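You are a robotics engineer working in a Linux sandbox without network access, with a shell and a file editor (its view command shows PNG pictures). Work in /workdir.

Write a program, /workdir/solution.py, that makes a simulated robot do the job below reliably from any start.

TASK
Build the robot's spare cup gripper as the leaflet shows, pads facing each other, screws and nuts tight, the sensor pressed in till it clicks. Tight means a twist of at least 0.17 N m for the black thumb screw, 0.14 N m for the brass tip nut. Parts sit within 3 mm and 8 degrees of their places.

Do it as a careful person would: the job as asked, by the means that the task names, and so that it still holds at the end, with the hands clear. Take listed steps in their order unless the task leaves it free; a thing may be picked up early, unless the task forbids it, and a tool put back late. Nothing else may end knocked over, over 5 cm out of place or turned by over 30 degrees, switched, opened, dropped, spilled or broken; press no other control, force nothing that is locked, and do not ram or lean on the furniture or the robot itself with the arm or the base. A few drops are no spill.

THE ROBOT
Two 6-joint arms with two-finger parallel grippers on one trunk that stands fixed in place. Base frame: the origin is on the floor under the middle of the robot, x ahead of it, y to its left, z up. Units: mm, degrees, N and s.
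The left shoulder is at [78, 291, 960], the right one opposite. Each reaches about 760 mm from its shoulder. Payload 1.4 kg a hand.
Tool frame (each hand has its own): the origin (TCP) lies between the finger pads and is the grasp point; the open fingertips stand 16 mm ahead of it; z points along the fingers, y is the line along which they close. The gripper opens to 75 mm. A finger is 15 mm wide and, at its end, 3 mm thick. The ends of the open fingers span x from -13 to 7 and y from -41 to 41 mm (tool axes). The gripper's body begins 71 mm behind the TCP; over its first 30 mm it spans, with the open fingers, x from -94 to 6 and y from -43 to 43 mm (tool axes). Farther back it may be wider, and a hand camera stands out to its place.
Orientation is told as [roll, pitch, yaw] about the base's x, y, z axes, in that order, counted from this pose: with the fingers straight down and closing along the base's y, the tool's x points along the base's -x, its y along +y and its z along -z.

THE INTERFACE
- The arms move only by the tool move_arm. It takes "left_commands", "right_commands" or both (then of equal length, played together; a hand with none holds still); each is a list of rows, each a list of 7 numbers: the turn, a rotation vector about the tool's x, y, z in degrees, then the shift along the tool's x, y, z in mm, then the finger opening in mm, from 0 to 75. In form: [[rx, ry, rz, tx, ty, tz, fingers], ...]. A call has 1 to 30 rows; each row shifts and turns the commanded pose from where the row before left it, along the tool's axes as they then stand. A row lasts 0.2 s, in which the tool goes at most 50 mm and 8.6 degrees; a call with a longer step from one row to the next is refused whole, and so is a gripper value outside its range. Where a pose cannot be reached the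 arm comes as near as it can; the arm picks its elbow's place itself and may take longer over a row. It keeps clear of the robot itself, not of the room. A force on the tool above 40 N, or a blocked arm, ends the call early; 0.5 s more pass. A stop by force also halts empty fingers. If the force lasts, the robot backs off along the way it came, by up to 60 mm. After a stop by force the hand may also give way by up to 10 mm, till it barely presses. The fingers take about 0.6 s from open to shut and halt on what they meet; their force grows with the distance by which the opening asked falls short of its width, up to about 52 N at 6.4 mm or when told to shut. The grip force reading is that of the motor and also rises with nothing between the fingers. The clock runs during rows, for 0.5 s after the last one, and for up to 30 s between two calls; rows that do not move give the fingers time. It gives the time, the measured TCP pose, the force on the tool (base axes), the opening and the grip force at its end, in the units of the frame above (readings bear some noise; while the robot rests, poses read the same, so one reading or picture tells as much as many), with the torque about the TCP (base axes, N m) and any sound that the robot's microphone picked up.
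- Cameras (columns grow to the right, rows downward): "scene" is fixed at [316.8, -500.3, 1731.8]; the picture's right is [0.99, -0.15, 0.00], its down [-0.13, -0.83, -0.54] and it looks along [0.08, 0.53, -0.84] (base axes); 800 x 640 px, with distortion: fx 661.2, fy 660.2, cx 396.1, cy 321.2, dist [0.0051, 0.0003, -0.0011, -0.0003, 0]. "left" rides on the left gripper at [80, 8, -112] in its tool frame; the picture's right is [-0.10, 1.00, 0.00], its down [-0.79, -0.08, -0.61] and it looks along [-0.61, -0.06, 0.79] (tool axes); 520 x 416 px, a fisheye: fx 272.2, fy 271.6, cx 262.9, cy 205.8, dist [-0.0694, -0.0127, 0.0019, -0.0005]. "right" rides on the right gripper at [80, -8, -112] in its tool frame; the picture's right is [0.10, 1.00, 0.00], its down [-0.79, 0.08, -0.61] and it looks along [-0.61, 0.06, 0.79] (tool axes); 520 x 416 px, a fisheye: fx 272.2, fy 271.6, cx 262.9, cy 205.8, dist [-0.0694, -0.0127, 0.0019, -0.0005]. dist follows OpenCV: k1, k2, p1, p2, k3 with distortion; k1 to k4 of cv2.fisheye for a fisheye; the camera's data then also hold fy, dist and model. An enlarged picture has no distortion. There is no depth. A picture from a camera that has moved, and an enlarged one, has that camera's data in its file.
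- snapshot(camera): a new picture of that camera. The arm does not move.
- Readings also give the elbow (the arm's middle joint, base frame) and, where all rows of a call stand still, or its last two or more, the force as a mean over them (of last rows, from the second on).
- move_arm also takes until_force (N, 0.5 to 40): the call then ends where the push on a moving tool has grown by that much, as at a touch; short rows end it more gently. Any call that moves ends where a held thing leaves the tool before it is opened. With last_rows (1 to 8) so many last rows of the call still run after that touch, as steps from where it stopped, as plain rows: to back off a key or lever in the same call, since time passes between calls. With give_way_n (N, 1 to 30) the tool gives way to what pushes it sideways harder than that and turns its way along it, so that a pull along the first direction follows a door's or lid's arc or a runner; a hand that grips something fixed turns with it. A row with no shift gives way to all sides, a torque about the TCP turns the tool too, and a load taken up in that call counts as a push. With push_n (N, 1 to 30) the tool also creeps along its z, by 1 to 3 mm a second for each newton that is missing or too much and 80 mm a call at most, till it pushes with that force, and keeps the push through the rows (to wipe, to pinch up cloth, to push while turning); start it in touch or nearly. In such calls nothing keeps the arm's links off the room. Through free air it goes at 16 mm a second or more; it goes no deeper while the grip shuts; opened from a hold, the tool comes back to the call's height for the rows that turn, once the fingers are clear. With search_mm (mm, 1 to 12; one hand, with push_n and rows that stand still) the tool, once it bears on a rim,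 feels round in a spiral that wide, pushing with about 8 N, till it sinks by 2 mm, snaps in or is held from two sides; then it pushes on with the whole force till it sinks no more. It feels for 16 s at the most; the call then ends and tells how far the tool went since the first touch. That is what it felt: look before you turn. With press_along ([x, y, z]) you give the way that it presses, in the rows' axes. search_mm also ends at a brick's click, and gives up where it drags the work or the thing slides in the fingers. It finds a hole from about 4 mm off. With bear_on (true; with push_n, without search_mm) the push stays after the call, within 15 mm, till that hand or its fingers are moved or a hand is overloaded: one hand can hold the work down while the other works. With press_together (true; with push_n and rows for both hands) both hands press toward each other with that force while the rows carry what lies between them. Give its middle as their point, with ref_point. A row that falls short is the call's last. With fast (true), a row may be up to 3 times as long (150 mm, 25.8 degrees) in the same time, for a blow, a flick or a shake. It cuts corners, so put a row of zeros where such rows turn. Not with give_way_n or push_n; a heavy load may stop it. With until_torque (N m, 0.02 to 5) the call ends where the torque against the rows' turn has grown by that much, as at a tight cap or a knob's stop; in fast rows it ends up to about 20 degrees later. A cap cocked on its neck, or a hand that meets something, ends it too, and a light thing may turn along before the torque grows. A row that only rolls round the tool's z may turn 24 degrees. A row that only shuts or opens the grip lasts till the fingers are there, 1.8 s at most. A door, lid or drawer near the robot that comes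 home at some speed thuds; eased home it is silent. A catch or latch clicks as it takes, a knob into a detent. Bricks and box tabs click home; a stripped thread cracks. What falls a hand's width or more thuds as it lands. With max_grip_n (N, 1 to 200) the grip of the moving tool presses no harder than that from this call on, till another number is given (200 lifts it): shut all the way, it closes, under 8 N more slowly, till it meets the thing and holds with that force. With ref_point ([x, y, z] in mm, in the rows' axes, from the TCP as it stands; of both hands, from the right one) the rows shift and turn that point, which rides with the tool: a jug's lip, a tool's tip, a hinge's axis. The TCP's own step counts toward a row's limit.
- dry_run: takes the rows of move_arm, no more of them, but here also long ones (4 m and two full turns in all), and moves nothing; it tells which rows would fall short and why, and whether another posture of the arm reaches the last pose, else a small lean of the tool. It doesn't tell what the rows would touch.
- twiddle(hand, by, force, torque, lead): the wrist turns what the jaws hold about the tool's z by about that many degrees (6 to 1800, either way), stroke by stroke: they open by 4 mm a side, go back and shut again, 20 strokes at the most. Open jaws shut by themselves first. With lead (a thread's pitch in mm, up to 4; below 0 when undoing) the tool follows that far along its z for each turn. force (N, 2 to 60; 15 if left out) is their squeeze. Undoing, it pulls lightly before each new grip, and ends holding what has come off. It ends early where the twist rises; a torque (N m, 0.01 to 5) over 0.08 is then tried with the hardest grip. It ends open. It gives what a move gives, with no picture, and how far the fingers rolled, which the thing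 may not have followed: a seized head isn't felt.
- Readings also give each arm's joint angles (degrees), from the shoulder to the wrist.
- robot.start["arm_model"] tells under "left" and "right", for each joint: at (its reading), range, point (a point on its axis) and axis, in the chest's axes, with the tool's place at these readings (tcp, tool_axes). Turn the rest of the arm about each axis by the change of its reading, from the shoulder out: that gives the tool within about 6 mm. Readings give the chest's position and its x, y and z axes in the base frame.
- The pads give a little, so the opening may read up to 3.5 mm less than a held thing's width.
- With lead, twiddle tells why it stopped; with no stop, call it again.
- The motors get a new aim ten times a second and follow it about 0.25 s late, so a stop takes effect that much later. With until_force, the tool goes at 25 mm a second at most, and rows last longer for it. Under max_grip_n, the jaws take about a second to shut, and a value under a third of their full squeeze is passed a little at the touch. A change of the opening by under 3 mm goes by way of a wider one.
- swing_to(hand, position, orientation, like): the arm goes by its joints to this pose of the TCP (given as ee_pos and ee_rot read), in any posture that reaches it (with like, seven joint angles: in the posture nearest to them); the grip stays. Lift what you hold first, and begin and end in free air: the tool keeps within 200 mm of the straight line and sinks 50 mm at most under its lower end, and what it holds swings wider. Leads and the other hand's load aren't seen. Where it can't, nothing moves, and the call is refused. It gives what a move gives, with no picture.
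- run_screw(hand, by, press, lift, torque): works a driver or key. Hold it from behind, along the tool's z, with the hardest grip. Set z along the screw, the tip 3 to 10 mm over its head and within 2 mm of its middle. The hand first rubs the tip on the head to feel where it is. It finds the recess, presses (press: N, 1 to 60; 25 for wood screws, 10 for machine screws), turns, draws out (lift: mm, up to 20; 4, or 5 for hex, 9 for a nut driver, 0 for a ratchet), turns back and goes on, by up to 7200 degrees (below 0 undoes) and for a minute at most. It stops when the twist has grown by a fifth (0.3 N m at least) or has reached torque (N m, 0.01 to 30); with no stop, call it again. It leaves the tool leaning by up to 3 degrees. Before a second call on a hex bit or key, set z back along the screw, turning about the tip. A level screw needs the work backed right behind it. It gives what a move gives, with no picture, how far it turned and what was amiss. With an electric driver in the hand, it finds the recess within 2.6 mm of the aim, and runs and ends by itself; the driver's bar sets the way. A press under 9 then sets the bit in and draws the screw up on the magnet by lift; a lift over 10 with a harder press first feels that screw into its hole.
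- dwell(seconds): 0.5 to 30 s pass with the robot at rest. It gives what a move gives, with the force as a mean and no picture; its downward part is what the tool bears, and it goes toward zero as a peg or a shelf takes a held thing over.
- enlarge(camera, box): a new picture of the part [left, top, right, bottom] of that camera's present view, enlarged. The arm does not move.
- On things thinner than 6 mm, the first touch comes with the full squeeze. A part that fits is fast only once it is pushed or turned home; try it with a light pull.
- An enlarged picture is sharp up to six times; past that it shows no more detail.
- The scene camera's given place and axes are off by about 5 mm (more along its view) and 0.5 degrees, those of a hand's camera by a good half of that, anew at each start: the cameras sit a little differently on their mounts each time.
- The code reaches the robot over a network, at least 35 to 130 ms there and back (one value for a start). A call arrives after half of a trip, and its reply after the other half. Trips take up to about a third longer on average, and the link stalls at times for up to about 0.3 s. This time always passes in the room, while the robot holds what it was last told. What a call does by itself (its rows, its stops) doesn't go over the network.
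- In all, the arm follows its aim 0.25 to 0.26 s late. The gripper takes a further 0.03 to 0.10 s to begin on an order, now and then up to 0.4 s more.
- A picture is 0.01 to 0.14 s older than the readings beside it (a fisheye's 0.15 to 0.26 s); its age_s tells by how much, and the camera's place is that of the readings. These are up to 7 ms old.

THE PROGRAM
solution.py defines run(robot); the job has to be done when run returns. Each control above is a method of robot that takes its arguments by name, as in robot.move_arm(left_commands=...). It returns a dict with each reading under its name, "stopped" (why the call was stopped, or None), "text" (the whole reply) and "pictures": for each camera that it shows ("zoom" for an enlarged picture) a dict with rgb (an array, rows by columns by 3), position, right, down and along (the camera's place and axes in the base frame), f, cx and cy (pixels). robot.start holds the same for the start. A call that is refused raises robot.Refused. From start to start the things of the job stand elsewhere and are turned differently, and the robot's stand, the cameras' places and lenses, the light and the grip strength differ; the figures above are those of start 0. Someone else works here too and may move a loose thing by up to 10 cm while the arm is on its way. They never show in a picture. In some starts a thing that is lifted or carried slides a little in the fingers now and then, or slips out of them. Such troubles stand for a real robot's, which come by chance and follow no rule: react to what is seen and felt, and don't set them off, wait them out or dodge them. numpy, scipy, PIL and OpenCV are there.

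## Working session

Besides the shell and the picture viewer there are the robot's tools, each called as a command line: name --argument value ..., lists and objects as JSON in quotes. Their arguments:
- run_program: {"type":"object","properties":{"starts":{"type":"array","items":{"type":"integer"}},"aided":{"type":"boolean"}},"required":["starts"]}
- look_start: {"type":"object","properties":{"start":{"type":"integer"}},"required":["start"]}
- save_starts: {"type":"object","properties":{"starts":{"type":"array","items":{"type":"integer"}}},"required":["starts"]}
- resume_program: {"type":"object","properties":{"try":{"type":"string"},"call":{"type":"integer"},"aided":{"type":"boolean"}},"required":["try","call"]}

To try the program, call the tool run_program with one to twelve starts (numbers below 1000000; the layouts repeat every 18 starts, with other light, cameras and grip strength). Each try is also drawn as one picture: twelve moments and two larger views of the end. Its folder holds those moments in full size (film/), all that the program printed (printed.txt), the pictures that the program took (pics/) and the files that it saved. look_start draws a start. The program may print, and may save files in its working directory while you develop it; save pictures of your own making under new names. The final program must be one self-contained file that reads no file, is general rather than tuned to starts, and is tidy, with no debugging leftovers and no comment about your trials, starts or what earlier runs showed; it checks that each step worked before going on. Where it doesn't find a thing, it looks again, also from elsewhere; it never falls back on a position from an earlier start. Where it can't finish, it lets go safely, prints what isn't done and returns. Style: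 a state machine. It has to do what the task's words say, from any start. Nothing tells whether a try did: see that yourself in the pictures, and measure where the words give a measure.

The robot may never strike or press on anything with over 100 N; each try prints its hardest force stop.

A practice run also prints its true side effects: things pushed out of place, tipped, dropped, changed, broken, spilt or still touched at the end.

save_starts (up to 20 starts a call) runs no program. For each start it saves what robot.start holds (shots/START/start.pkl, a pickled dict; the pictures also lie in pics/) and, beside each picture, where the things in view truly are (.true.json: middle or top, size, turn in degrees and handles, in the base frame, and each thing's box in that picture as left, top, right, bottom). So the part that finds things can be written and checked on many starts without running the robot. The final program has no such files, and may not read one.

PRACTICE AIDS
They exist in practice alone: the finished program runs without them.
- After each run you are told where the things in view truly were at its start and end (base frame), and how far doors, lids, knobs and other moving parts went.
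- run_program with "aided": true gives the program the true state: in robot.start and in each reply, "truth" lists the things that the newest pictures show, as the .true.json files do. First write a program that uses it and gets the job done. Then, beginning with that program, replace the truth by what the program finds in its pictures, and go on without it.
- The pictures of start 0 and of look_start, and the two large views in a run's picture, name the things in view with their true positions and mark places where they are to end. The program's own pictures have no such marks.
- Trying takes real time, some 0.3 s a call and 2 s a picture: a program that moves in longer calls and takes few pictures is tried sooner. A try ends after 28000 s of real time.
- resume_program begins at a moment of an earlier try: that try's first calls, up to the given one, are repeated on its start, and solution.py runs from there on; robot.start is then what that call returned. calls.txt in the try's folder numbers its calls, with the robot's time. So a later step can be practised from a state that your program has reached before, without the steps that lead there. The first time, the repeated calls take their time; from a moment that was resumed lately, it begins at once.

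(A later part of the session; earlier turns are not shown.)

```bash
cd /workdir; cat src/m6_arm.py
```

```text
from m2_kin import *
from m4_parts import *
from m5_vision import *


# ----------------------------------------------------------------------------
# One arm. Tool poses are true ones unless they are called commands.
# ----------------------------------------------------------------------------

class Setback(Exception):
    """Something did not go as planned; the state machine tries again."""


def camera_of(picture):
    axes = np.transpose([picture["right"], picture["down"], picture["along"]])
    return pose(picture["position"], Rotation.from_matrix(axes).as_matrix())


def box_round(lens, local, smallest):
    """The part of a camera's whole picture that shows these points of the camera's frame."""
    slopes = local[:, :2] / np.maximum(local[:, 2:], 5.0)
    if lens["model"] == "fisheye":
        radius = np.maximum(norm(slopes), 1e-6)
        angle = np.minimum(np.arctan(radius), 1.05)
        slopes = slopes * (angle * np.polyval(np.r_[lens["dist"][::-1], 1], angle ** 2) / radius)[:, None]
    size = np.array(np.shape(lens["rgb"])[1::-1])
    pixels = np.clip(slopes * lens["f"] + (lens["cx"], lens["cy"]), 0, size)
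    half = np.minimum(np.maximum(np.ptp(pixels, axis=0), smallest), size) / 2
    centre = np.clip((pixels.min(0) + pixels.max(0)) / 2, half, size - half)
    return [int(round(value)) for value in np.r_[centre - half, centre + half]]


class Arm:
    WIDEST = 75.0
    BERTH = 22.0
    CEILING = TABLE + 330
    FOLDED = np.array([0.0, -18, 116, 72, 90, 0])
    FRICTION = np.array([0.06, 0.26, 0.12, 0.58, 0.52, 0.57])
    LAG = np.array([0, 0, 0, 0.3, 0.3, 0.3])
    STIFFNESS = np.array([3.0, 7, 6, 0.16, 0.15, 0.11])
    ONSET = np.array([0.15, 0.3, 0.3, 0.62, 0.6, 0.62])
    BACKLASH = np.array([0.156, 0.07, 0, 0.03, 0.08, 0.058])

    def __init__(self, cell, side):
        start = cell.robot.start
        self.cell, self.side = cell, side
        self.chain = Chain(start["arm_model"][side], np.array(start["chest position"]))
        self.lens = start["pictures"][side]
        self.joints = np.zeros(6)
        self.read(start)
        self.aim, self.corrections = self.reading, 0
        self.asked = self.WIDEST
        self.mount = inv(self.reading) @ camera_of(self.lens)
        self.calibration = Calibration(self.chain, self.mount)
        self.calibrated = False
        self.trim = np.eye(4)
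        self.held, self.grasp = None, None
        self.failures = []
        self.parked = self.FOLDED + (-45, 0, 0, 0, 0, 0)

    def read(self, reply):
        side = self.side
        axes = Rotation.from_euler("xyz", reply[side + "_ee_rot"], degrees=True).as_matrix() @ FINGERS_DOWN
        self.reading = pose(reply[side + "_ee_pos"], axes)
        self.motors = np.array(reply[side + "_joint angles"], float)[Chain.MOVING]
        finer = self.chain.inverse(self.reading)[0][0]
        if np.abs(finer - self.motors).max() < 1:
            self.motors = finer
        self.joints = np.clip(self.joints, self.motors - self.BACKLASH, self.motors + self.BACKLASH)
        self.torque = np.array(reply[side + "_wrist_torque"], float)
        self.opening = float(reply[side + "_opening"])

    def tool_at(self, joints):
        return self.trim @ self.calibration.camera(joints) @ inv(self.mount)

    def tool(self):
        return self.tool_at(self.joints)

    def command_for(self, tool):
        command = tool
        for _ in range(3):
            joints = self.chain.inverse(command)[0][0]
            command = tool @ inv(self.tool_at(joints)) @ self.chain.forward(joints)[0]
        return command

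    def joints_for(self, tool):
        """The joint angles that come nearest to this tool pose."""
        joints = self.chain.inverse(self.command_for(tool))[0][0]
        return np.clip(joints, self.chain.limits[:, 0] + 1, self.chain.limits[:, 1] - 1)

    def joints_off(self, tool, shift):
        """Joint angles for a tool pose shifted by so much, drawn in as far as it takes to keep the elbow bent."""
        inward = unit((self.chain.base - tool[:3, 3]) * (1, 1, 0))
        for draw in np.arange(0, norm(shift) + 8, 8):
            joints = self.joints_for(shifted(tool, shift + inward * draw))
            if joints[2] > 32:
                break
        return joints

    def wariness(self, tools):
        """How often a step has lately failed near each of these tool poses."""
        return sum(((norm(tools[:, :3, 3] - failed[:3, 3]) < 50) & (np.einsum("nij,ij->n", tools[:, :3, :3], failed[:3, :3]) > 2.85)
                    for failed in self.failures), np.zeros(len(tools)))

    def solids(self, tool, opening=None):
        solids = [(jaws_shape(round(self.opening if opening is None else opening)), tool), (wrist_shape(), tool)]
        return solids + ([(self.held.kind.shape, tool @ self.grasp)] if self.held else [])

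    def links(self, joints):
        """A rough shape of the arm from its foot to its wrist."""
        shape, points = Shape("arm"), self.chain.forward(joints)[1]
        points[0, 2] -= 40
        for ends in zip(points[:4], points[1:]):
            shape.hull(np.vstack([end + 36 * grid(*[(-1, 1)] * 3) for end in ends]))
        return shape

    def jaws(self):
        """The jaws as they hide things; pads that press on a part don't hide its sides."""
        return jaws_shape(round(self.opening + (2.6 if self.held else 0)))

    def blockers(self):
        tool = self.tool()
        return [(self.jaws(), tool, 0.8), (wrist_shape(), tool, -3), (self.links(self.joints), np.eye(4), 0)]

    # Moving

    def play(self, commands, rest=2, **options):
        """Send one row for each command. Returns why the arm stopped early, or None."""
        rows = []
        for command in commands:
            for piece in self.line_to(command, 49.0, sharpest=25.5 if "fast" in options else 8.5):
                change, self.aim = step_of(inv(self.aim) @ piece), piece
                rows.append([*map(float, change[3:]), *map(float, change[:3]), self.asked])
        rows += [[0.0] * 6 + [self.asked]] * rest
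        for first in range(0, len(rows), 30):
            reply = self.cell.call("move_arm", **{self.side + "_commands": rows[first:first + 30]}, **options)
            if reply["stopped"] or "out of reach" in reply["text"]:
                self.aim, self.corrections = self.reading, 0
                return reply["stopped"] or "out of reach"
        return None

    def line_to(self, command, pace=20.0, start=None, sharpest=7.0):
        start = self.aim if start is None else start
        distance, angle = gap(start, command)
        count = int(np.ceil(max(distance / pace, angle / sharpest, 1e-3)))
        return [blend(start, command, (k + 1) / count) for k in range(count)]

    def shift(self, by, pace=20.0, **options):
        return self.play(self.line_to(shifted(self.aim, by), pace), **options)

    def lead(self, change):
        """How far past their goal the joints have to be sent for friction to let them move by this much."""
        lead = self.FRICTION * np.sign(change)
        for _ in range(12):
            lead = self.FRICTION * np.tanh((change + lead) / self.ONSET)
        return lead

    def steer(self, tool, pace=15.0, free=True, **options):
        """Go straight to a tool pose, allowing for backlash and friction. free: nothing is touched on the way."""
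        way = self.chain.inverse(self.line_to(self.command_for(tool), pace, self.chain.forward(self.joints)[0]))[0]
        way += self.BACKLASH * np.tanh((way - self.joints) / 0.04)
        stopped = self.play([self.chain.forward(motors)[0] for motors in way + self.lead(way - self.motors)], **options)
        if free and not stopped:
            self.correct_aim(way[-1])
        return stopped

    def correct_aim(self, expected):
        """The motors' aim is not told; where they come to rest in free air shows it."""
        share = max(0.2, 1 / (1.6 + self.corrections))
        self.aim = self.chain.forward(self.chain.inverse(self.aim)[0][0] + share * (self.motors - expected))[0]
        self.corrections += 1

    def miss(self, tool, points):
        """How far the worst of these points of the tool lies from where it should; height counts less."""
        return norm((apply(tool, points) - apply(self.tool(), points)) * (1, 1, 0.4)).max()

    def settle(self, tool, within=0.7, tries=4, points=((0, 0, 10),), pace=15.0):
        for _ in range(tries):
            if self.miss(tool, points) < within and gap(self.tool(), tool)[1] < max(within, 0.9):
                break
            self.steer(tool, pace)

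    def circle(self, tool, centre, by, drift, opening, **options):
        """Set the jaws, then turn from a tool pose about the vertical through a drifting point; the wrist is sent ahead."""
        shares = np.linspace(0, 1, int(abs(by) / 16) + 3)
        shares = 0.7 * shares + 0.3 * (0.5 - 0.5 * np.cos(np.pi * shares))
        tools = [shifted(turned, share * drift) for share, turned in zip(shares, orbit(tool, centre, by * shares))]
        way = self.chain.inverse([self.command_for(tool) for tool in tools])[0]
        rates = np.gradient(way, axis=0)[1:]
        sent = way[1:] + self.lead(rates)
        sent[:-1] += rates[:-1] * self.LAG
        self.asked = float(opening)
        return self.play([self.aim] + [self.chain.forward(joints)[0] for joints in sent], 1, fast=True, **options)

    def press(self, joints, force):
        """Send the soft joints as far past these angles as it takes to push down with this force."""
        tool, points, axes = self.chain.forward(joints)
        moments = (axes * np.cross(apply(tool, (0, 0, 10)) - points, -UP * force)).sum(1) / 1000
        return self.play(self.line_to(self.chain.forward(joints + moments / self.STIFFNESS)[0], 3.0))

    def relax(self):
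        """Stop pushing on whatever the hand is caught in."""
        self.play([self.reading])

    def rise(self, height, pace=6.0):
        self.steer(shifted(self.tool(), UP * height), pace, free=False)

    def set_jaws(self, opening, **options):
        self.asked = float(np.clip(opening, 0, self.WIDEST))
        self.play([], rest=2, **options)

    def room_at(self, tool, opening=None):
        return self.cell.room(self.solids(tool, opening), self.BERTH + 4, self.held)

    def berths(self, tools, opening=None):
        """The room that is wanted at each pose of a way: less near its ends."""
        ramps = [min(self.room_at(tools[k], opening), 8) - 2 + 0.5 * norm((tools - tools[k])[:, :2, 3]) for k in (0, -1)]
        return np.minimum(self.BERTH, np.minimum(*ramps))

    def lack(self, way, opening):
        """How much room a way lacks where it is narrowest."""
        tools = np.array([self.tool_at(joints) for joints in way])
        return max(0.0, (self.berths(tools, opening) - [self.room_at(tool, opening) for tool in tools]).max())

    def level_route(self, goal, height):
        """Joint angles on a way up to this height, across and down to the goal."""
        ladders = []
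        for joints in (self.joints, goal):
            tool = self.tool_at(joints)
            rises = np.arange(height - tool[2, 3], 0, -35.0)[::-1]
            ladders.append([joints] + [self.joints_off(tool, UP * rise) for rise in rises])
        up, down = ladders
        return up[:-1] + list(stepped(up[-1], down[-1])) + down[-2::-1]

    def low_route(self, goal, floor):
        """Joint angles on a way that keeps a held part low and off the table's edge, so that it won't go far if it falls."""
        tools, housing = np.array([self.tool_at(joints) for joints in stepped(self.joints, goal, 1.5)]), self.cell.housing
        shares = np.linspace(0, 1, len(tools))
        outward = apply(inv(housing), tools[:, :3, 3])[:, 1].clip(0)
        shifts = np.outer((outward - outward[0] * (1 - shares) ** 3 - outward[-1] * shares ** 3).clip(0), -housing[:3, 1])
        stations = np.array([shifted(tool, shift) for tool, shift in zip(tools, shifts)])
        berths = 1.15 * self.berths(stations)
        heights = np.minimum(self.climb(stations, berths, floor), self.climb(stations[::-1], berths[::-1], floor)[::-1])
        shifts[:, 2] = [heights[max(k - 1, 0):k + 2].max() for k in range(len(tools))] - tools[:, 2, 3]
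        return [self.joints] + [self.joints_off(tool, shift) for tool, shift in zip(tools, shifts)] + [goal]

    def climb(self, stations, berths, floor):
        """The least heights, never falling, at which the tool clears the floor and gives these berths."""
        height, heights = stations[0, 2, 3], []
        for station, berth in zip(stations, berths):
            height = max(height, min(floor, stations[0, 2, 3] + 0.7 * norm((station - stations[0])[:2, 3])))
            while height < self.CEILING and self.room_at(shifted(station, UP * (height - station[2, 3]))) < berth:
                height += 8
            heights.append(height)
        return np.array(heights)

    def swing(self, goal, opening=None):
        """Go to these joint angles, over whatever stands in the way."""
        self.cell.make_way(self)
        self.asked = self.asked if opening is None else float(min(opening, self.WIDEST))
        widest = self.opening if self.held else max(self.opening, self.asked)
        lowest = min(self.tool()[2, 3], self.tool_at(goal)[2, 3])
        if norm((self.tool() - self.tool_at(goal))[:2, 3]) > 60:
            hanging = self.tool()[2, 3] - min(apply(frame, shape.corners())[:, 2].min() for shape, frame in self.solids(self.tool()))
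            tallest = max([kind.height for kind in KINDS if self.cell.loose(kind) or self.cell.lacking(kind)], default=0)
            lowest = max(lowest, TABLE + tallest + 12 + hanging)
        best, routes = None, [(self.low_route, lowest)] * bool(self.held)
        for route, height in routes + [(self.level_route, height) for height in [lowest, *np.arange(lowest + 25, self.CEILING, 30)]]:
            way = route(goal, height)
            lack = self.lack(way, widest)
            if best is None or lack < best[1] - 1:
                best = way, lack
            if lack < 1:
                break
        commands = [self.aim]
        for joints in best[0][1:]:
            commands += self.line_to(self.chain.forward(joints)[0], 8.0, commands[-1])
        if stopped := self.play(thinned(commands, 32 if self.held else 44), rest=3):
            raise Setback("the %s arm was stopped on its way: %s" % (self.side, stopped))
        self.corrections = 0
        self.correct_aim(goal - self.lead(goal - best[0][-2]))

    def travel(self, tool, opening=None, within=2.0):
        if gap(self.tool(), tool)[0] > 80:
            self.trim = np.eye(4)
        self.swing(self.joints_for(tool), opening)
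        if within:
            self.settle(tool, within, 2)

    # Looking

    def view(self, points, margin=8.0):
        """An enlarged picture of these points and so much round them."""
        camera = self.tool() @ self.mount
        local = apply(inv(camera), points)
        local = np.vstack([local + corner for corner in grid((-margin, margin), (-margin, margin), (0,))])
        reply = self.cell.call("enlarge", camera=self.side, box=box_round(self.lens, local, 87))
        return View(reply["pictures"]["zoom"], camera, [(self.jaws(), inv(self.mount), 0.8)])

    def viewpoints(self, target, distances, slants):
        """Tool poses within reach, and their joint angles, from which the camera sees a point past the fingers."""
        heading = np.degrees(np.arctan2(*(target - self.chain.base)[1::-1]))
        lean, swing, roll, distance, slant = grid(np.arange(-30, 76, 15), span(40, 20), span(100, 25), distances, slants).T
        tools = (flat(yaw=heading) @ turns(np.outer(lean, (0, -1, 0))) @ turns(np.outer(swing, (1, 0, 0)))
                 @ turns(np.outer(roll, UP)) @ pose(axes=FINGERS_DOWN))
        seen = self.mount[:3, 3] + distance[:, None] * turns(np.outer(slant, (0, -1, 0)))[:, :3, 2]
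        tools[:, :3, 3] = target - np.einsum("nij,nj->ni", tools[:, :3, :3], seen)
        joints, spare = self.chain.inverse(tools)
        usable = (spare > 7) & (joints[:, 2] > 42)
        return tools[usable], joints[usable]


def stepped(start, goal, fineness=1.0):
    """Joint angles in small steps from one posture to another."""
    count = int(np.ceil(fineness * np.abs((goal - start) / (3, 4, 4, 8, 8, 12)).max() + 1e-3))
    return np.linspace(start, goal, count + 1)


def thinned(commands, pace):
    """Rows as long as allowed along a finely stepped way, with a gentle start and end."""
    kept, last = [], commands[0]
    left = np.r_[np.cumsum([gap(a, b)[0] for a, b in zip(commands, commands[1:])][::-1])[::-1], 0]
    for k in range(1, len(commands) - 1):
        distance, angle = gap(last, commands[k + 1])
        if angle > 8.4 or distance > min(pace, 16 + 0.5 * min(left[k], left[0] - left[k])):
            last = commands[k]
            kept.append(last)
    return kept + commands[-1:]
```

```bash
cd /workdir; cat src/m7_cell.py
```

```text
from m6_arm import *
def log(*a): pass


# ----------------------------------------------------------------------------
# The work cell: what stands where. Everything is told relative to the housing as it was first found.
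# ----------------------------------------------------------------------------

FREE = np.array([30.0, 30, 30, 10, 10, 10])
BENCH = rect(-570, 560, -300, 190)


class Part:
    """One part of the kit. hole: its place in the board, if it stands in a hole there. sway: how unsure its tilt is."""

    def __init__(self, kind, frame, score, hole=None, sway=0.4):
        self.kind, self.frame, self.score, self.hole, self.sway = kind, frame, score, hole, sway
        self.seat, self.outlook = None, 0.0

    def centre(self):
        return apply(self.frame, self.kind.shape.ball()[0])

    def corners(self):
        return apply(self.frame, self.kind.shape.corners())


@functools.lru_cache(None)
def platform_shape(margin=0):
    shape = Shape("platform")
    shape.block(rect(-110, 150 + margin, -420 - margin, 420 + margin), 800 - margin, 848 + margin)
    shape.block(circle(30 + margin, -40, count=8), 848, 1500)
    for y in (-300, 300):
        shape.block(circle(38 + margin, 60, y, 12), 848, 1000)
    return shape


def perched(kind, perches):
    """How a part may lie on the mouth of its seat: turned, or for the cover, rocked about the line of its dowels."""
    if kind is COVER:
        return [perch @ spin(angle, -0.2 * angle, yaw) for perch in perches for angle, yaw in grid(span(28, 4), (-1.5, 0, 1.5))]
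    return [perch @ spin(z=angle) for perch in perches for angle in span(24, 8)]


class Cell:
    def __init__(self, robot):
        self.robot = robot
        self.arms = [Arm(self, side) for side in ("left", "right")]
        self.lens = robot.start["pictures"]["scene"]
        self.eye = camera_of(self.lens)
        self.housing = None
        self.fixtures = {"platform": (platform_shape(), np.eye(4))}
        self.parts, self.lost, self.doubted, self.elusive = [], [], [], []
        self.working = None
        self.clicked = False

    def call(self, name, **arguments):
        reply = getattr(self.robot, name)(**arguments)
        for arm in self.arms:
            if arm.side + "_ee_pos" in reply:
                arm.read(reply)
        for sound in re.findall("snap|click|pop", " ".join(re.findall("heard.*", reply["text"].lower()))):
            self.clicked = sound != "pop"
        return reply

    def add(self, part):
        if part.kind is BOARD:
            self.fixtures["board"] = BOARD.shape, part.frame
            self.parts += [Part(DOWEL, part.frame @ hole, 0.6, hole) for hole in DOWEL_HOLES]
            return
        if part.kind is COVER:
            self.fixtures.setdefault("cradle", (CRADLE, part.frame))
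        self.parts.append(part)

    def lose(self, part):
        self.parts.remove(part)
        self.lost.append(part)

    def doubt(self, part):
        """Forget what may have been taken for a part in error, and don't take it for one again."""
        self.parts.remove(part)
        self.doubted.append(part)

    def fallen(self):
        """The kinds of which one may lie anyhow."""
        return self.elusive + [part.kind for part in self.lost[-1:]]

    def believes(self, part):
        return not any(other.kind is part.kind and norm(other.centre() - part.centre()) < 15 for other in self.doubted)

    def prune(self):
        """Where more of a kind have been seen than the kit holds, forget those that show least clearly now."""
        for kind in KINDS:
            for part in self.loose(kind) * (self.lacking(kind) < 0):
                found = self.fit_resting(kind, [part.frame], self.scene_view(part.corners(), 20), 6.0, part)
                if found.count > 40 and found.score < 0.4:
                    part.score = found.score
            while self.lacking(kind) < 0:
                self.parts.remove(min(self.loose(kind), key=lambda part: part.score - part.sway / 40))

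    def area(self, x0, x1):
        return apply(self.housing, grid((x0, x1), (-220, 190), (-HOUSING_HEIGHT, -20)))

    def loose(self, kind=None):
        held = [arm.held for arm in self.arms]
        return [part for part in self.parts if kind in (None, part.kind) and not part.seat and part not in held]

    def lacking(self, kind):
        return kind.count - sum(part.kind is kind for part in self.parts)

    def wanted(self):
        return [kind for kind in KINDS if self.lacking(kind) > 0]

    def standing(self, *left_out):
        """The shape and pose of everything that is not in a hand."""
        left_out += tuple(arm.held for arm in self.arms)
        return list(self.fixtures.values()) + [(part.kind.shape, part.frame) for part in self.parts if part not in left_out]

    def room(self, solids, enough, *left_out, floor=True):
        """The room round some solids, as far as it is less than enough. From itself the robot keeps wide open jaws off."""
        room, things = enough, self.standing(*left_out)
        centres = np.array([apply(frame, shape.ball()[0]) for shape, frame in things])
        radii = np.array([shape.ball()[1] for shape, _ in things])
        for shape, frame in solids:
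            if floor:
                room = min(room, apply(frame, shape.corners())[:, 2].min() - TABLE)
            widest = jaws_shape(75) if shape.name == "jaws" else shape
            room = min(room, clearance(widest, frame, platform_shape(14), np.eye(4), max(room, 1.0)))
            centre, radius = shape.ball()
            for k in np.flatnonzero(norm(centres - apply(frame, centre)) < radii + radius + room):
                room = min(room, clearance(shape, frame, *things[k], max(room, 1.0)))
        return room

    def blockers(self, *left_out):
        held = [(arm.held.kind.shape, arm.tool() @ arm.grasp, 1.5) for arm in self.arms if arm.held and arm.held not in left_out]
        return held + [(shape, frame, 0.0) for shape, frame in self.standing(*left_out)]

    def scene_view(self, points=None, margin=8.0):
        box = [0, 0, *np.shape(self.lens["rgb"])[1::-1]]
        if points is not None:
            local = apply(inv(self.eye), points)
            local = np.vstack([local + corner for corner in grid((-margin, margin), (-margin, margin), (0,))])
            box = box_round(self.lens, local, np.array(box[2:]) / 6)
        picture = self.call("enlarge", camera="scene", box=box)["pictures"]["zoom"]
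        screens = [(shape, inv(self.eye) @ frame, grow + 1) for arm in self.arms for shape, frame, grow in arm.blockers()]
        return View(picture, self.eye, screens)

    def ledges(self):
        """The faces of the work that a fallen part may lie on: a frame on each, and its half sizes."""
        covered = any(part.seat and part.kind is COVER for part in self.parts)
        faces = ([(6, (114, 28))] if covered else [(-9.75, (78, 19.5)), (0, (114, 28))]) + [(-61, (89, 59))]
        return [(self.housing @ flat(z=z), half) for z, half in faces] * bool(self.lost)

    def footing(self, kind, spot_at):
        """The topmost place for a thing of this kind to stand on, given where it would be at each height."""
        sizes = {"board": (16, (125, 60))} if kind is not COVER else {"board": (16, (125, 60)), "cradle": (0, (40, 30))}
        faces = [(self.fixtures[name][1] @ flat(z=top), half) for name, (top, half) in sizes.items() if name in self.fixtures]
        for frame, half in self.ledges() + faces:
            if (np.abs(apply(inv(frame), spot_at(frame[2, 3]))[:2]) < half).all():
                return spot_at(frame[2, 3])
        return spot_at(TABLE + (12 if kind is COVER and "cradle" not in self.fixtures else 0))

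    def fit_resting(self, kind, frames, view, reach, *left_out, sway=0.4):
        """Fit a part that rests on something level, near one of these poses."""
        slack = slack_about(frames[0], pose(apply(frames[0], kind.shape.ball()[0])), (5, 5, 0.5, sway, sway, 10))
        return search([view], [(kind.shape, np.eye(4))], frames, reach, slack, self.blockers(*left_out), keep=min(len(frames), 3))

    # Keeping the arms apart

    def parking(self, arm):
        """The folded posture in which an arm hides least of the table from the scene camera."""
        table = np.vstack([grid(span(550, 50), span(160, 40), (-HOUSING_HEIGHT,)), grid(span(120, 10), span(30, 15), (0, 80))])
        table, choices = apply(self.housing, table), []
        for heading in (-10, -35, -60, -85, -110):
            joints = Arm.FOLDED + (heading, 0, 0, 0, 0, 0)
            solids = arm.solids(arm.tool_at(joints)) + [(arm.links(joints), np.eye(4))]
            share = np.any([hidden(table, self.eye[:3, 3], *solid) for solid in solids], 0).mean()
            choices.append((share + abs(heading + 40) * 1e-4, joints))
        return min(choices, key=lambda choice: choice[0])[1]

    def strain(self, arm, tools, rise):
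        """How badly an arm works at each of these tool poses, and up to so far above them."""
        raised_tools = tools.copy()
        raised_tools[:, 2, 3] += rise
        (joints, spare), (_, spare_above) = arm.chain.inverse(tools), arm.chain.inverse(raised_tools)
        lean = np.degrees(np.arccos(np.clip(-tools[:, 2, 2], -1, 1)))
        sight = np.degrees(np.arcsin(tools[:, 2, :3] @ unit(arm.mount[:3, 3])))
        cost = ((np.maximum(78 - joints[:, 2], 0) / 18) ** 2 + (lean / 45) ** 2 + (np.maximum(35 - sight, 0) / 20) ** 2
                + (np.maximum(20 - np.minimum(spare, spare_above + 4), 0) / 8) ** 2 + (joints[:, 5] / 200) ** 2
                + 1.5 * arm.wariness(tools))
        other = self.arms[self.arms[0] is arm]
        apart = norm((tools[:, :3, 3] - other.chain.forward(other.parked)[0][:3, 3])[:, :2])
        return np.where((spare > 7) & (spare_above > 3) & (apart > 190), cost, np.inf)

    def park(self, arm, aside=0.0):
        joints = np.r_[np.clip(arm.parked[0] + aside, -120, 0), arm.parked[1:]]
        if np.abs(joints - arm.joints).max() > 5:
            arm.swing(joints)
        arm.trim = np.eye(4)
        self.working = None

    def make_way(self, arm):
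        if self.working not in (None, arm):
            self.park(self.working)
        self.working = arm

    # Finding the housing, and the cameras from it

    def housing_guesses(self, view):
        """Places where a picture shows a bright rim round a dark pocket."""
        xs, ys, pitch = np.arange(-100, 950, 3.0), np.arange(-850, 850, 3.0), 3.0
        plan, inside = plan_view(view, flat(z=TABLE + HOUSING_HEIGHT), xs, ys)
        tone = np.log(plan.min(2) + 15).astype(np.float32)
        stencil, guesses = grid(span(120, pitch), span(120, pitch), (0,)), []
        for yaw in range(0, 180, 4):
            x, y = np.abs(apply(flat(yaw=-yaw), stencil)[:, :2]).T.reshape(2, 81, 81)
            rim, pocket = (x < 112) & (y < 27) & ((x > 79) | (y > 20)), (x < 74) & (y < 15)
            light, dark = (cv2.filter2D(tone, -1, (mask / mask.sum()).astype(np.float32)) for mask in (rim, pocket))
            uneven = cv2.filter2D(tone ** 2, -1, (rim / rim.sum()).astype(np.float32)) - light ** 2
            match = (light - dark - np.sqrt(np.abs(uneven))) * inside
            row, column = np.unravel_index(match.argmax(), match.shape)
            guesses.append((match.max(), flat(xs[row], ys[column], TABLE + HOUSING_HEIGHT, yaw)))
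        guesses.sort(key=lambda guess: -guess[0])
        apart = []
        for _, frame in guesses:
            if all(gap(frame, other)[0] > 60 for other in apart):
                apart.append(frame)
        return apart[:3]

    def find_housing(self):
        group = [(HOUSING, np.eye(4))]
        for guess in self.housing_guesses(self.scene_view()):
            view = self.scene_view(apply(guess, HOUSING.corners()), 15)
            found = search([view], group, [guess @ flat(yaw=yaw) for yaw in (-2, 0, 2)], 12, (12, 12, 8, 1, 1, 3))
            if found.score > 0.55 and found.count > 150:
                level = flat(*found.frame[:2, 3], TABLE + HOUSING_HEIGHT, yaw_of(found.frame))
                self.eye = level @ inv(fit([view], group, found.frame, FREE, reaches=(3,)).frame) @ self.eye
                self.housing = level @ flat(yaw=180 * (level[:2, 1] @ level[:2, 3] > 0))
                self.fixtures["housing"] = HOUSING, self.housing
                return True
        return False

    def find_leaflet(self):
        view, group = self.scene_view(), [(LEAFLET, np.eye(4))]
        frames = [self.housing @ flat(x, y, -HOUSING_HEIGHT, yaw) for x, y, yaw in grid(span(240, 80), (-200, -280), span(24, 3))]
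        found = search([view], group, frames, 45, (30, 30, 3, 0.5, 0.5, 4), self.blockers(), keep=3)
        if found.score > 0.5:
            self.fixtures["leaflet"] = LEAFLET, found.frame
        return found.score > 0.5

    def sight_work(self, arm, views, reach=5.0):
        """Find the hand camera from the housing in its pictures. Returns whether that worked."""
        firm = [part for part in self.parts if part.seat and part.kind is COVER]
        group = [(HOUSING, np.eye(4))] + [(part.kind.shape, inv(self.housing) @ part.frame) for part in firm]
        blockers = [blocker for blocker in self.blockers(*firm) if blocker[0] is not HOUSING]
        camera = views[0].camera
        carried = carry_step(inv(self.housing) @ camera)
        stiffness = np.linalg.inv(carried @ arm.calibration.uncertainty(arm.joints) @ carried.T * 2)
        frames = [self.housing @ flat(yaw=yaw) for yaw in span(reach / 8, 3)] if reach > 16 else [self.housing]
        found = search(views, group, frames, reach, stiffness, blockers, level=False, keep=1 + 2 * (reach > 16))
        if found.score < 0.5 or found.count < 40:
            return False
        seen_from = self.housing @ inv(found.frame) @ camera
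        carried = carry_step(inv(camera) @ found.frame)
        arm.calibration.learn(arm.joints, seen_from, carried @ np.linalg.inv(found.information + stiffness / 50) @ carried.T)
        arm.trim = seen_from @ inv(arm.calibration.camera(arm.joints))
        for view in views:
            view.camera = seen_from
        return True

    def sight_tower(self, rack, views):
        """Find a rack anew, with all that it carries: it can slide in the housing, and rock a little."""
        tower = [part for part in self.parts if part.seat and part.seat.root() is rack]
        firm = [part for part in tower if part.kind not in (PAD, NUT)]
        before, guided = rack.part.frame, rack.home(self.housing)
        group = [(part.kind.shape, inv(before) @ part.frame) for part in firm]
        steps = grid(span(7, 0.35), (-0.3, 0.3), (0,), span(1.5, 0.375), (0,), (0,))
        found = search_along(views, group, guided @ flat((inv(guided) @ before)[0, 3]), steps,
                             (8, 0.5, 0.3, 0.7, 0.6, 0.7), self.blockers(*firm))
        if found.score > 0.35:
            for part in tower:
                part.frame = found.frame @ inv(before) @ part.frame
        for part in firm:
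            if part.kind is not RACK:
                nominal = part.kind.nearest(part.seat.frame(self.housing), part.frame)
                found = fit(views, [(part.kind.shape, np.eye(4))], part.frame, (0.3, 0.3, 0.2, 0.3, 0.3, 3),
                            self.blockers(part), (6, 3), nominal)
                part.frame = found.frame if found.score > 0.4 and gap(found.frame, nominal)[0] < 1.2 else nominal
        for part in tower:
            if part.kind is PAD:
                part.frame = part.seat.frame(self.housing)

    def sight_seat(self, arm, seat, points, reach=2.0):
        """Measure anew where a hand and a seat are. Returns the views, which show these points too."""
        along = np.clip(seat.home(np.eye(4))[0, 3], -80, 80)
        wider = np.vstack([apply(self.housing, grid((along - 36, along + 36), (-28, 28), (0,))), points])
        views = [arm.view(wider, reach + 2), self.scene_view(wider)]
        if not self.sight_work(arm, views[:1], reach + 3):
            self.sight_work(arm, views[:1], 15)
        if not views[0].inside(views[0].project(points)).all() and seat.kind is not COVER:
            views.insert(0, arm.view(points, reach + 12))
        if seat.root().kind is RACK and seat.root().part:
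            self.sight_tower(seat.root(), views)
        return views

    def sight_seated(self, arm, seat, part):
        """Look along a seat's axis for a part that is not held. Returns the best match."""
        views = self.sight_seat(arm, seat, apply(seat.frame(self.housing), part.kind.shape.corners()) + UP * 4, 4.0)
        slides = span(5, 0.5) if part.kind is RACK else (0,)
        tilts = span(4, 0.5) if part.kind is COVER else (0,)
        steps = grid(slides, (0,), np.arange(-1, min(seat.entries[-1], 16) + 2, 0.4), (0,), tilts, (0,))
        slack = np.maximum((0.6, 0.6, 0, 1, 1, 2), np.ptp(steps, axis=0))
        return search_along(views, [(part.kind.shape, np.eye(4))], seat.frame(self.housing), steps, slack, self.blockers(part))

    def sight_perched(self, arm, seat, part):
        """Look for a part that has fallen onto the mouth of its seat. Returns the best match."""
        perches = [shifted(seat.frame(self.housing), UP * entry) for entry in seat.entries]
        views = self.sight_seat(arm, seat, np.vstack([apply(perch, part.kind.shape.corners()) for perch in perches]), 6.0)
        return search(views, [(part.kind.shape, np.eye(4))], perched(part.kind, perches), 6, (4, 3, 3, 4, 4, 5),
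                      self.blockers(part), keep=5)

    def look_at(self, arm, seat):
        """Bring a hand's camera to where it has a free, slanting view of a seat and leaves one to the scene camera."""
        spot = apply(seat.home(self.housing), UP * (seat.kind.height - 2))
        tools, joints = arm.viewpoints(spot, (250, 320), (4, 16))
        eyes = (tools @ arm.mount)[:, :3, 3]
        for k in np.argsort(np.abs(unit(eyes - spot)[:, 2] - 0.7) + norm(joints - arm.joints) / 300)[:200]:
            screened = any(hidden(spot[None], eyes[k], *thing, 3)[0] for thing in self.standing(*self.loose(seat.kind)))
            if not screened and self.room(arm.solids(tools[k]), 25) >= 25:
                arm.travel(tools[k], within=0)
                break
        return arm

    def look_down_on(self, spot):
        """Bring a hand's camera over a spot; returns that arm, or None."""
        for arm in sorted(self.arms, key=lambda arm: norm(spot - arm.chain.base)):
            tools, joints = arm.viewpoints(spot, (330, 400, 480), (4, 16))
            steep = unit((tools @ arm.mount)[:, :3, 3] - spot)[:, 2] - 0.001 * np.abs(joints - Chain.SQUARE)[:, 4:].sum(1)
            for k in np.argsort(-steep)[:40]:
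                if steep[k] > 0.55 and tools[k, 2, 3] > TABLE + 140 and self.room(arm.solids(tools[k], 75), 35) >= 35:
                    self.calibrate(arm)
                    arm.travel(tools[k], Arm.WIDEST, 0)
                    return arm
        return None

    def calibrate(self, arm):
        """Look at the housing from all round, and at the arm's own fingers, unless that has been done."""
        if arm.calibrated:
            return
        target = self.housing[:3, 3]
        tools, joints = arm.viewpoints(target, (280, 360, 450, 560), (4, 16))
        eyes = (tools @ arm.mount)[:, :3, 3] - target
        usable = (tools[:, 2, 3] > TABLE + 165) & (unit(eyes)[:, 2] > 0.42)
        tools, joints, far = tools[usable], joints[usable], norm(eyes[usable])
        novelty, chosen = np.full(len(tools), 90.0), []
        while len(chosen) < 7 and novelty.max() > 0:
            best = np.argmax(novelty * np.maximum(1.6 - far / 500, 0.1))
            if self.room(arm.solids(tools[best]), 60) >= 60:
                chosen.append(joints[best])
                novelty = np.minimum(novelty, norm((joints - joints[best]) * (2, 1.5, 1, 1, 1, 0.6)))
            novelty[best] = 0
        finger_views = []
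        while chosen:
            arm.trim = np.eye(4)
            arm.swing(chosen.pop(int(np.argmin([norm(choice - arm.joints) for choice in chosen]))), 50)
            reach = (70, 45, 30, 25)[min(len(arm.calibration.sightings), 3)]
            self.sight_work(arm, [arm.view(apply(self.housing, HOUSING.corners()), reach * 0.7)], reach)
            if len(chosen) % 2:
                finger_views.append(arm.view(apply(arm.tool(), grid((6,), (-36, 36), (-25, 18)))))
                finger_views[-1].camera, finger_views[-1].screens = arm.mount, ()
        found = search(finger_views, [(jaws_shape(50), np.eye(4))], [np.eye(4)], 9, (3, 3, 3, 0.25, 0.25, 0.25), level=False, keep=3)
        if len(arm.calibration.sightings) < 4 or found.score < 0.4:
            raise Setback("the %s hand's camera could not be calibrated" % arm.side)
        arm.mount = inv(found.frame) @ arm.mount
        arm.calibrated = True
```

```bash
cd /workdir; cat src/mb_job.py; cat dev/t12.py dev/t17.py dev/t18.py
```

```text
from ma_skills import *


# ----------------------------------------------------------------------------
# The job as a state machine: each state returns the next one
# ----------------------------------------------------------------------------

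class Job:
    PATIENCE = 10

    def __init__(self, robot):
        self.cell = Cell(robot)
        self.steps = leaflet_steps()
        self.seats = [seat for step in self.steps for seat in step]
        self.untrued = list(self.steps[-1])
        self.handling = self.winding = None
        self.setbacks = self.relays = self.searches = 0
        self.state = self.locate

    def run(self):
        while self.state:
            try:
                self.state = self.state()
            except Exception as trouble:
                log('' if isinstance(trouble, Setback) else __import__('traceback').format_exc())
                print("Setback:", trouble)
                log("SETBACK", trouble)
                self.state = self.after_setback()
        self.report()

    def after_setback(self):
        self.setbacks += 1
        if self.setbacks < self.PATIENCE + 3:
            return self.recover
        return None if self.state == self.abandon else self.abandon

    def report(self):
        missing = ["%s not %s" % (seat.kind.name, "fastened" if seat.part else "in place")
                   for seat in self.seats if not (seat.part and seat.fastened)]
        print("Not done: " + ", ".join(missing) if missing else "The gripper is built.")

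    def open_steps(self):
        return [free for step in self.steps if (free := [seat for seat in step if not seat.part])]

    def progress(self):
        self.setbacks = self.relays = 0
        self.cell.doubted, self.cell.elusive = [], []
        for arm in self.cell.arms:
            arm.failures = []

    # Finding things

    def locate(self):
        """Find the housing and the leaflet, moving the arms out of the scene camera's way as needed."""
        cell = self.cell
        for heading in (-45, -100, -15):
            for arm in cell.arms:
                arm.parked[0] = heading
                cell.park(arm)
            if cell.find_housing():
                break
        else:
            raise Setback("the housing is not to be seen")
        for arm in cell.arms:
            arm.parked = cell.parking(arm)
            cell.park(arm)
        cell.find_leaflet()
        return self.take_stock

    def take_stock(self):
        """Look for the parts that are unaccounted for with the scene camera, also behind the parked arms."""
        cell = self.cell
        for aside in (0, -28, 28):
            for arm in cell.arms:
                cell.park(arm, aside)
            survey_bench(cell)
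            if not cell.wanted():
                break
        for arm in cell.arms:
            cell.park(arm)
        return self.look_closer if cell.wanted() else self.choose

    def look_closer(self):
        """Look for them with the hands' cameras, from other places each time. What eludes those too may lie askew."""
        cell = self.cell
        self.searches += 1
        patterns = grid((-100, 100, -300, 300, -480, 480), (-150, 0, 150)), grid((0, -200, 200, -400, 400), (-90, 90))
        for spot in apply(cell.housing, raised(patterns[self.searches % 2], -HOUSING_HEIGHT)):
            if cell.wanted() and (arm := cell.look_down_on(spot)):
                survey(cell, arm.view, spot + grid((-130, 130), (-130, 130), (0,)), cell.wanted())
                cell.prune()
        cell.elusive += cell.wanted()
        return self.choose

    def choose(self):
        cell, open_steps = self.cell, self.open_steps()
        log('stock', [(p.kind.name, p.frame[:2, 3].round(), int(tilt_of(p.frame)), round(p.score, 2)) for p in cell.loose()])
        if self.setbacks >= self.PATIENCE or self.relays >= self.PATIENCE:
            return self.finish
        cell.prune()
        if any(seat.part and not seat.fastened for seat in self.seats):
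            return self.tighten
        if not open_steps:
            return self.true_up if self.untrued else self.finish
        if not self.handling:
            foresee(cell, open_steps)
        seats = open_steps[0]
        if not cell.loose(seats[0].kind):
            cell.doubted = []
            raise Setback("no %s is in sight" % seats[0].kind.name)
        move = plan_ahead(cell, open_steps[1:]) or plan(cell, seats)
        if move is None:
            for part in cell.loose(seats[0].kind):
                cell.doubt(part)
            raise Setback("no arm can bring the %s to its seat" % seats[0].kind.name)
        log('PLAN', move.part.kind.name, move.arm.side, 'cost %.1f' % move.cost, 'lean', [round(np.sign(-(f @ move.hold.tool)[2, 0]) * (180 - tilt_of(f @ move.hold.tool))) for f in (move.start, move.end)], 'seat' if move.seat else 'rough' if move.hold.rough else 'relay')
        cell.calibrate(move.arm)
        self.handling = Handling(cell, move)
        return self.pick

    # Fitting one part

    def pick(self):
        self.handling.pick()
        return self.offer if self.handling.seat else self.relay

    def relay(self):
        self.relays += 1
        self.handling.set_down(self.handling.move.end)
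        return self.take_stock if self.cell.lacking(self.handling.kind) > 0 else self.choose

    def offer(self):
        self.handling.offer()
        return self.push_home

    def push_home(self):
        self.handling.push_home()
        return self.let_go

    def let_go(self):
        self.handling.release()
        return self.inspect

    def inspect(self):
        """See that the part has stayed in its seat, and all the way down."""
        cell, handling = self.cell, self.handling
        part, seat = handling.part, handling.seat
        found = cell.sight_seated(handling.arm, seat, part)
        if found.score < 0.4 or found.count < 25 or handling.fallen:
            found = max(found, cell.sight_seated(cell.look_at(handling.arm, seat), seat, part), key=Fit.evidence)
        if handling.fallen:
            found = max(found, cell.sight_perched(handling.arm, seat, part), key=Fit.evidence)
        height = (apply(found.frame, handling.sole()) - apply(seat.frame(cell.housing), handling.sole()))[:, 2].max()
        log('SEATED', part.kind.name, round(found.score, 2), step_of(inv(seat.home(cell.housing)) @ found.frame), found.count)
        if found.score < (0.52 if handling.fallen else 0.3):
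            cell.lose(part)
            raise Setback("the %s is not in its seat" % part.kind.name)
        part.frame, handling.fallen = found.frame, False
        home = cell.clicked if part.kind is SENSOR else height < seat.rest * (part.kind in THREADED) + 1.8 + 0.25 * handling.retakes
        if not home:
            return self.retake
        part.seat, seat.part, seat.fastened = seat, part, part.kind not in THREADED
        if part.kind is not RACK:
            part.frame = shifted(seat.frame(cell.housing), UP * height * (part.kind in THREADED))
        self.progress()
        return self.choose

    def retake(self):
        if self.handling.retakes > 3 or not self.handling.retake():
            raise Setback("the %s does not go home" % self.handling.kind.name)
        return self.push_home

    def wind_on(self, seat):
        """Bring a hand over a screw or nut."""
        strokes = plan_strokes(self.cell, seat)
        if strokes is None:
            raise Setback("no arm can turn the %s" % seat.kind.name)
        log('STROKES', strokes[0].side, 180 - tilt_of(strokes[2]), strokes[3])
        self.cell.calibrate(strokes[0])
        self.winding = Winding(self.cell, seat, *strokes)
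        self.winding.hover()
        return self.winding

    def tighten(self):
        seat = next(seat for seat in self.seats if seat.part and not seat.fastened)
        winding = self.wind_on(seat)
        winding.descend()
        tight = winding.wind()
        winding.withdraw()
        winding.sight()
        self.winding = None
        if not tight or winding.height() > 2.2:
            raise Setback("the %s is not tight" % seat.kind.name)
        seat.fastened = True
        self.progress()
        return self.choose

    def true_up(self):
        """Leave a rack, with all that it carries, where the leaflet shows it."""
        seat = self.untrued[0]
        winding = self.wind_on(seat)
        for leeway in (1.2, 1.3, 1.5, 1.8, 2.0):
            log('NOTE rack astray %.1f' % rack_astray(self.cell, winding.arm, seat, 60))
            if abs(rack_astray(self.cell, winding.arm, seat, 60)) < leeway:
                break
            winding.centre()
            winding.withdraw()
            winding.sight()
        self.winding = None
        self.untrued.remove(seat)
        return self.choose

    # Setbacks, and the end

    def recover(self):
        """Free the hand, whatever went wrong, and see what lies where now."""
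        cell, handling, winding, self.winding = self.cell, self.handling, self.winding, None
        if cell.housing is None:
            return self.locate
        if cell.working:
            cell.working.failures.append(cell.working.tool())
        if winding:
            winding.withdraw()
        if handling and handling.arm.held:
            if handling.holding():
                return self.put_back
            if handling.note_fall():
                return self.inspect
            cell.lose(handling.part)
        cell.prune()
        return self.take_stock if cell.wanted() else self.choose

    def put_back(self):
        handling = self.handling
        if not handling.draw_out():
            handling.fallen = True
            handling.arm.relax()
            return self.let_go
        handling.set_down(handling.move.start)
        return self.take_stock if self.cell.wanted() else self.choose

    def abandon(self):
        """Put down what is held, right where the hand is."""
        if self.handling and (arm := self.handling.arm).held:
            arm.steer(shifted(arm.tool(), UP * (TABLE + 16 - arm.tool()[2, 3])), 4.0, False, until_force=14)
            arm.relax()
            self.handling.release()

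    def finish(self):
        for arm in self.cell.arms:
            self.cell.park(arm)


def run(robot):
    cv2.setNumThreads(1)
    Job(robot).run()
from off import *
import time
def rebuild(a):
    """A cell from the scene pictures of a run without checkpoints."""
    run=rundir(a); R=Rep(run); R.start=pickle.load(open('/workdir/shots/%d/start.pkl'%(int(a[4:])%18),'rb'))
    R.start['pictures']['scene'].update(json.load(open(run+'/pics/000_scene.json'))); c=m.Cell(R)
    for arm in c.arms: arm.joints=arm.parked.copy()
    assert c.find_housing()
    for arm in c.arms: arm.parked=c.parking(arm); arm.joints=arm.parked.copy()
    c.find_leaflet(); return c,R
def view(c,R,n): R.n=n-1; return c.scene_view()
def show(c): print([(p.kind.name,p.centre().round(),round(m.tilt_of(p.frame)),round(p.score,2),p.sway) for p in c])
def scan(c,R,n,kinds):
    V=view(c,R,n); S=m.Scan(c,V,V.at_height(V.size/2,750)); t=time.time()
    P=S.parts(kinds,V.at_height(m.grid((0,V.size[0]),(0,V.size[1])),750),kinds); print(n,round(time.time()-t,1),end=' '); show(P); return P
if __name__=='__main__':
    M[3].DEBUG=0
    c,R=rebuild('041s196'); m.survey(c,c.scene_view,c.area(-560,560),[m.BOARD,m.COVER]); show(c.parts); M[3].DEBUG=1
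    for n in (399,401,404):
        for p in c.loose(m.COVER): c.lose(p)
        scan(c,R,n,[m.COVER])
    M[3].DEBUG=0
    c,R=rebuild('041s202'); m.survey_bench(c); show(c.loose(m.PINION)); c.lose(c.loose(m.PINION)[0])
    for n in range(73,84):
        if n not in (78,81):
            for p in scan(c,R,n,[m.PINION]): c.parts.remove(p)
from t12 import *
from t7 import add,ims
def seat_up(c,steps,picks):
    for (i,j),spot in picks:
        s=steps[i][j]; p=min(c.loose(s.kind),key=lambda p:m.norm(p.centre()[:2]-spot)); p.seat=s; s.part=p; s.fastened=True; p.frame=s.frame(c.housing)
def dump(c,steps,name):
    fixed={id(c.robot):'robot'}
    for k in m.KINDS+[m.BOARD]: fixed[id(k)]='k'+k.name; fixed[id(k.shape)]='s'+k.name
    for s in (m.HOUSING,m.CRADLE,m.LEAFLET): fixed[id(s)]='s'+s.name
    class P(pickle.Pickler):
        def persistent_id(s,o): return fixed.get(id(o))
    P(open('/tmp/%s.pkl'%name,'wb')).dump((c,steps,c.robot.start))
def undump(name,a):
    R=Rep(rundir(a)); fixed={'robot':R}
    for k in m.KINDS+[m.BOARD]: fixed['k'+k.name]=k; fixed['s'+k.name]=k.shape
    for s in (m.HOUSING,m.CRADLE,m.LEAFLET): fixed['s'+s.name]=s
    class U(pickle.Unpickler):
        def persistent_load(s,k): return fixed[k]
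    c,steps,R.start=U(open('/tmp/%s.pkl'%name,'rb')).load(); return c,steps,R
if __name__=='__main__':
    c,R=rebuild('042s215'); m.survey_bench(c); show(c.parts); steps=m.leaflet_steps()
    j=int(np.argmin([m.norm(m.apply(s.home(c.housing),m.RACK.shape.ball()[0])[:2]-(534,172)) for s in steps[1]]))
    seat_up(c,steps,[((0,0),(500,291)),((1,j),(586,310))])
    f=min(c.loose(m.FINGER),key=lambda p:m.norm(p.centre()[:2]-(612,111))); f.frame=m.shifted(f.frame,(413-612,87-111,0))
    c.lose(c.loose(m.RACK)[0]); dump(c,steps,'c215')
    for n in range(180,192):
        for p in scan(c,R,n,[m.RACK]): c.parts.remove(p); add(view(c,R,n),m.RACK,p.frame,str(n))
    ims+=[ims[0]*0]*(-len(ims)%3); cv2.imwrite('/workdir/view/m.png',np.vstack([np.hstack(ims[i:i+3]) for i in range(0,len(ims),3)]))
from t17 import *
c,steps,R=undump('c215','042s215'); seats=[s for s in steps[1] if not s.part]
print([(r[2,:3].round(2),round(t)) for r,t in m.RACK.rests])
for n in (181,187,189,191):
  p,=scan(c,R,n,[m.RACK]); print(p.frame[2,:3].round(2))
  for access,mk in ((m.ROOMY,0),(m.ROOMY,1)):
    t=time.time(); P=m.Planner(c,[p],seats,access,bool(mk)); e=P.easiest_pick(); P.add_relays(); mv=P.best(); E=P.edges[0]
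    print(mk,e,len(P.places),len(E),(E[:,4]>0).sum(),mv and (mv.cost,mv.end[:3,3].round(),mv.end[:3,2].round(2)),round(time.time()-t,1))
  c.parts.remove(p)
print(np.unique(np.array([m.apply(f,m.RACK.shape.ball()[0])[:2].round() for f in P.places[2:]]),axis=0))
```

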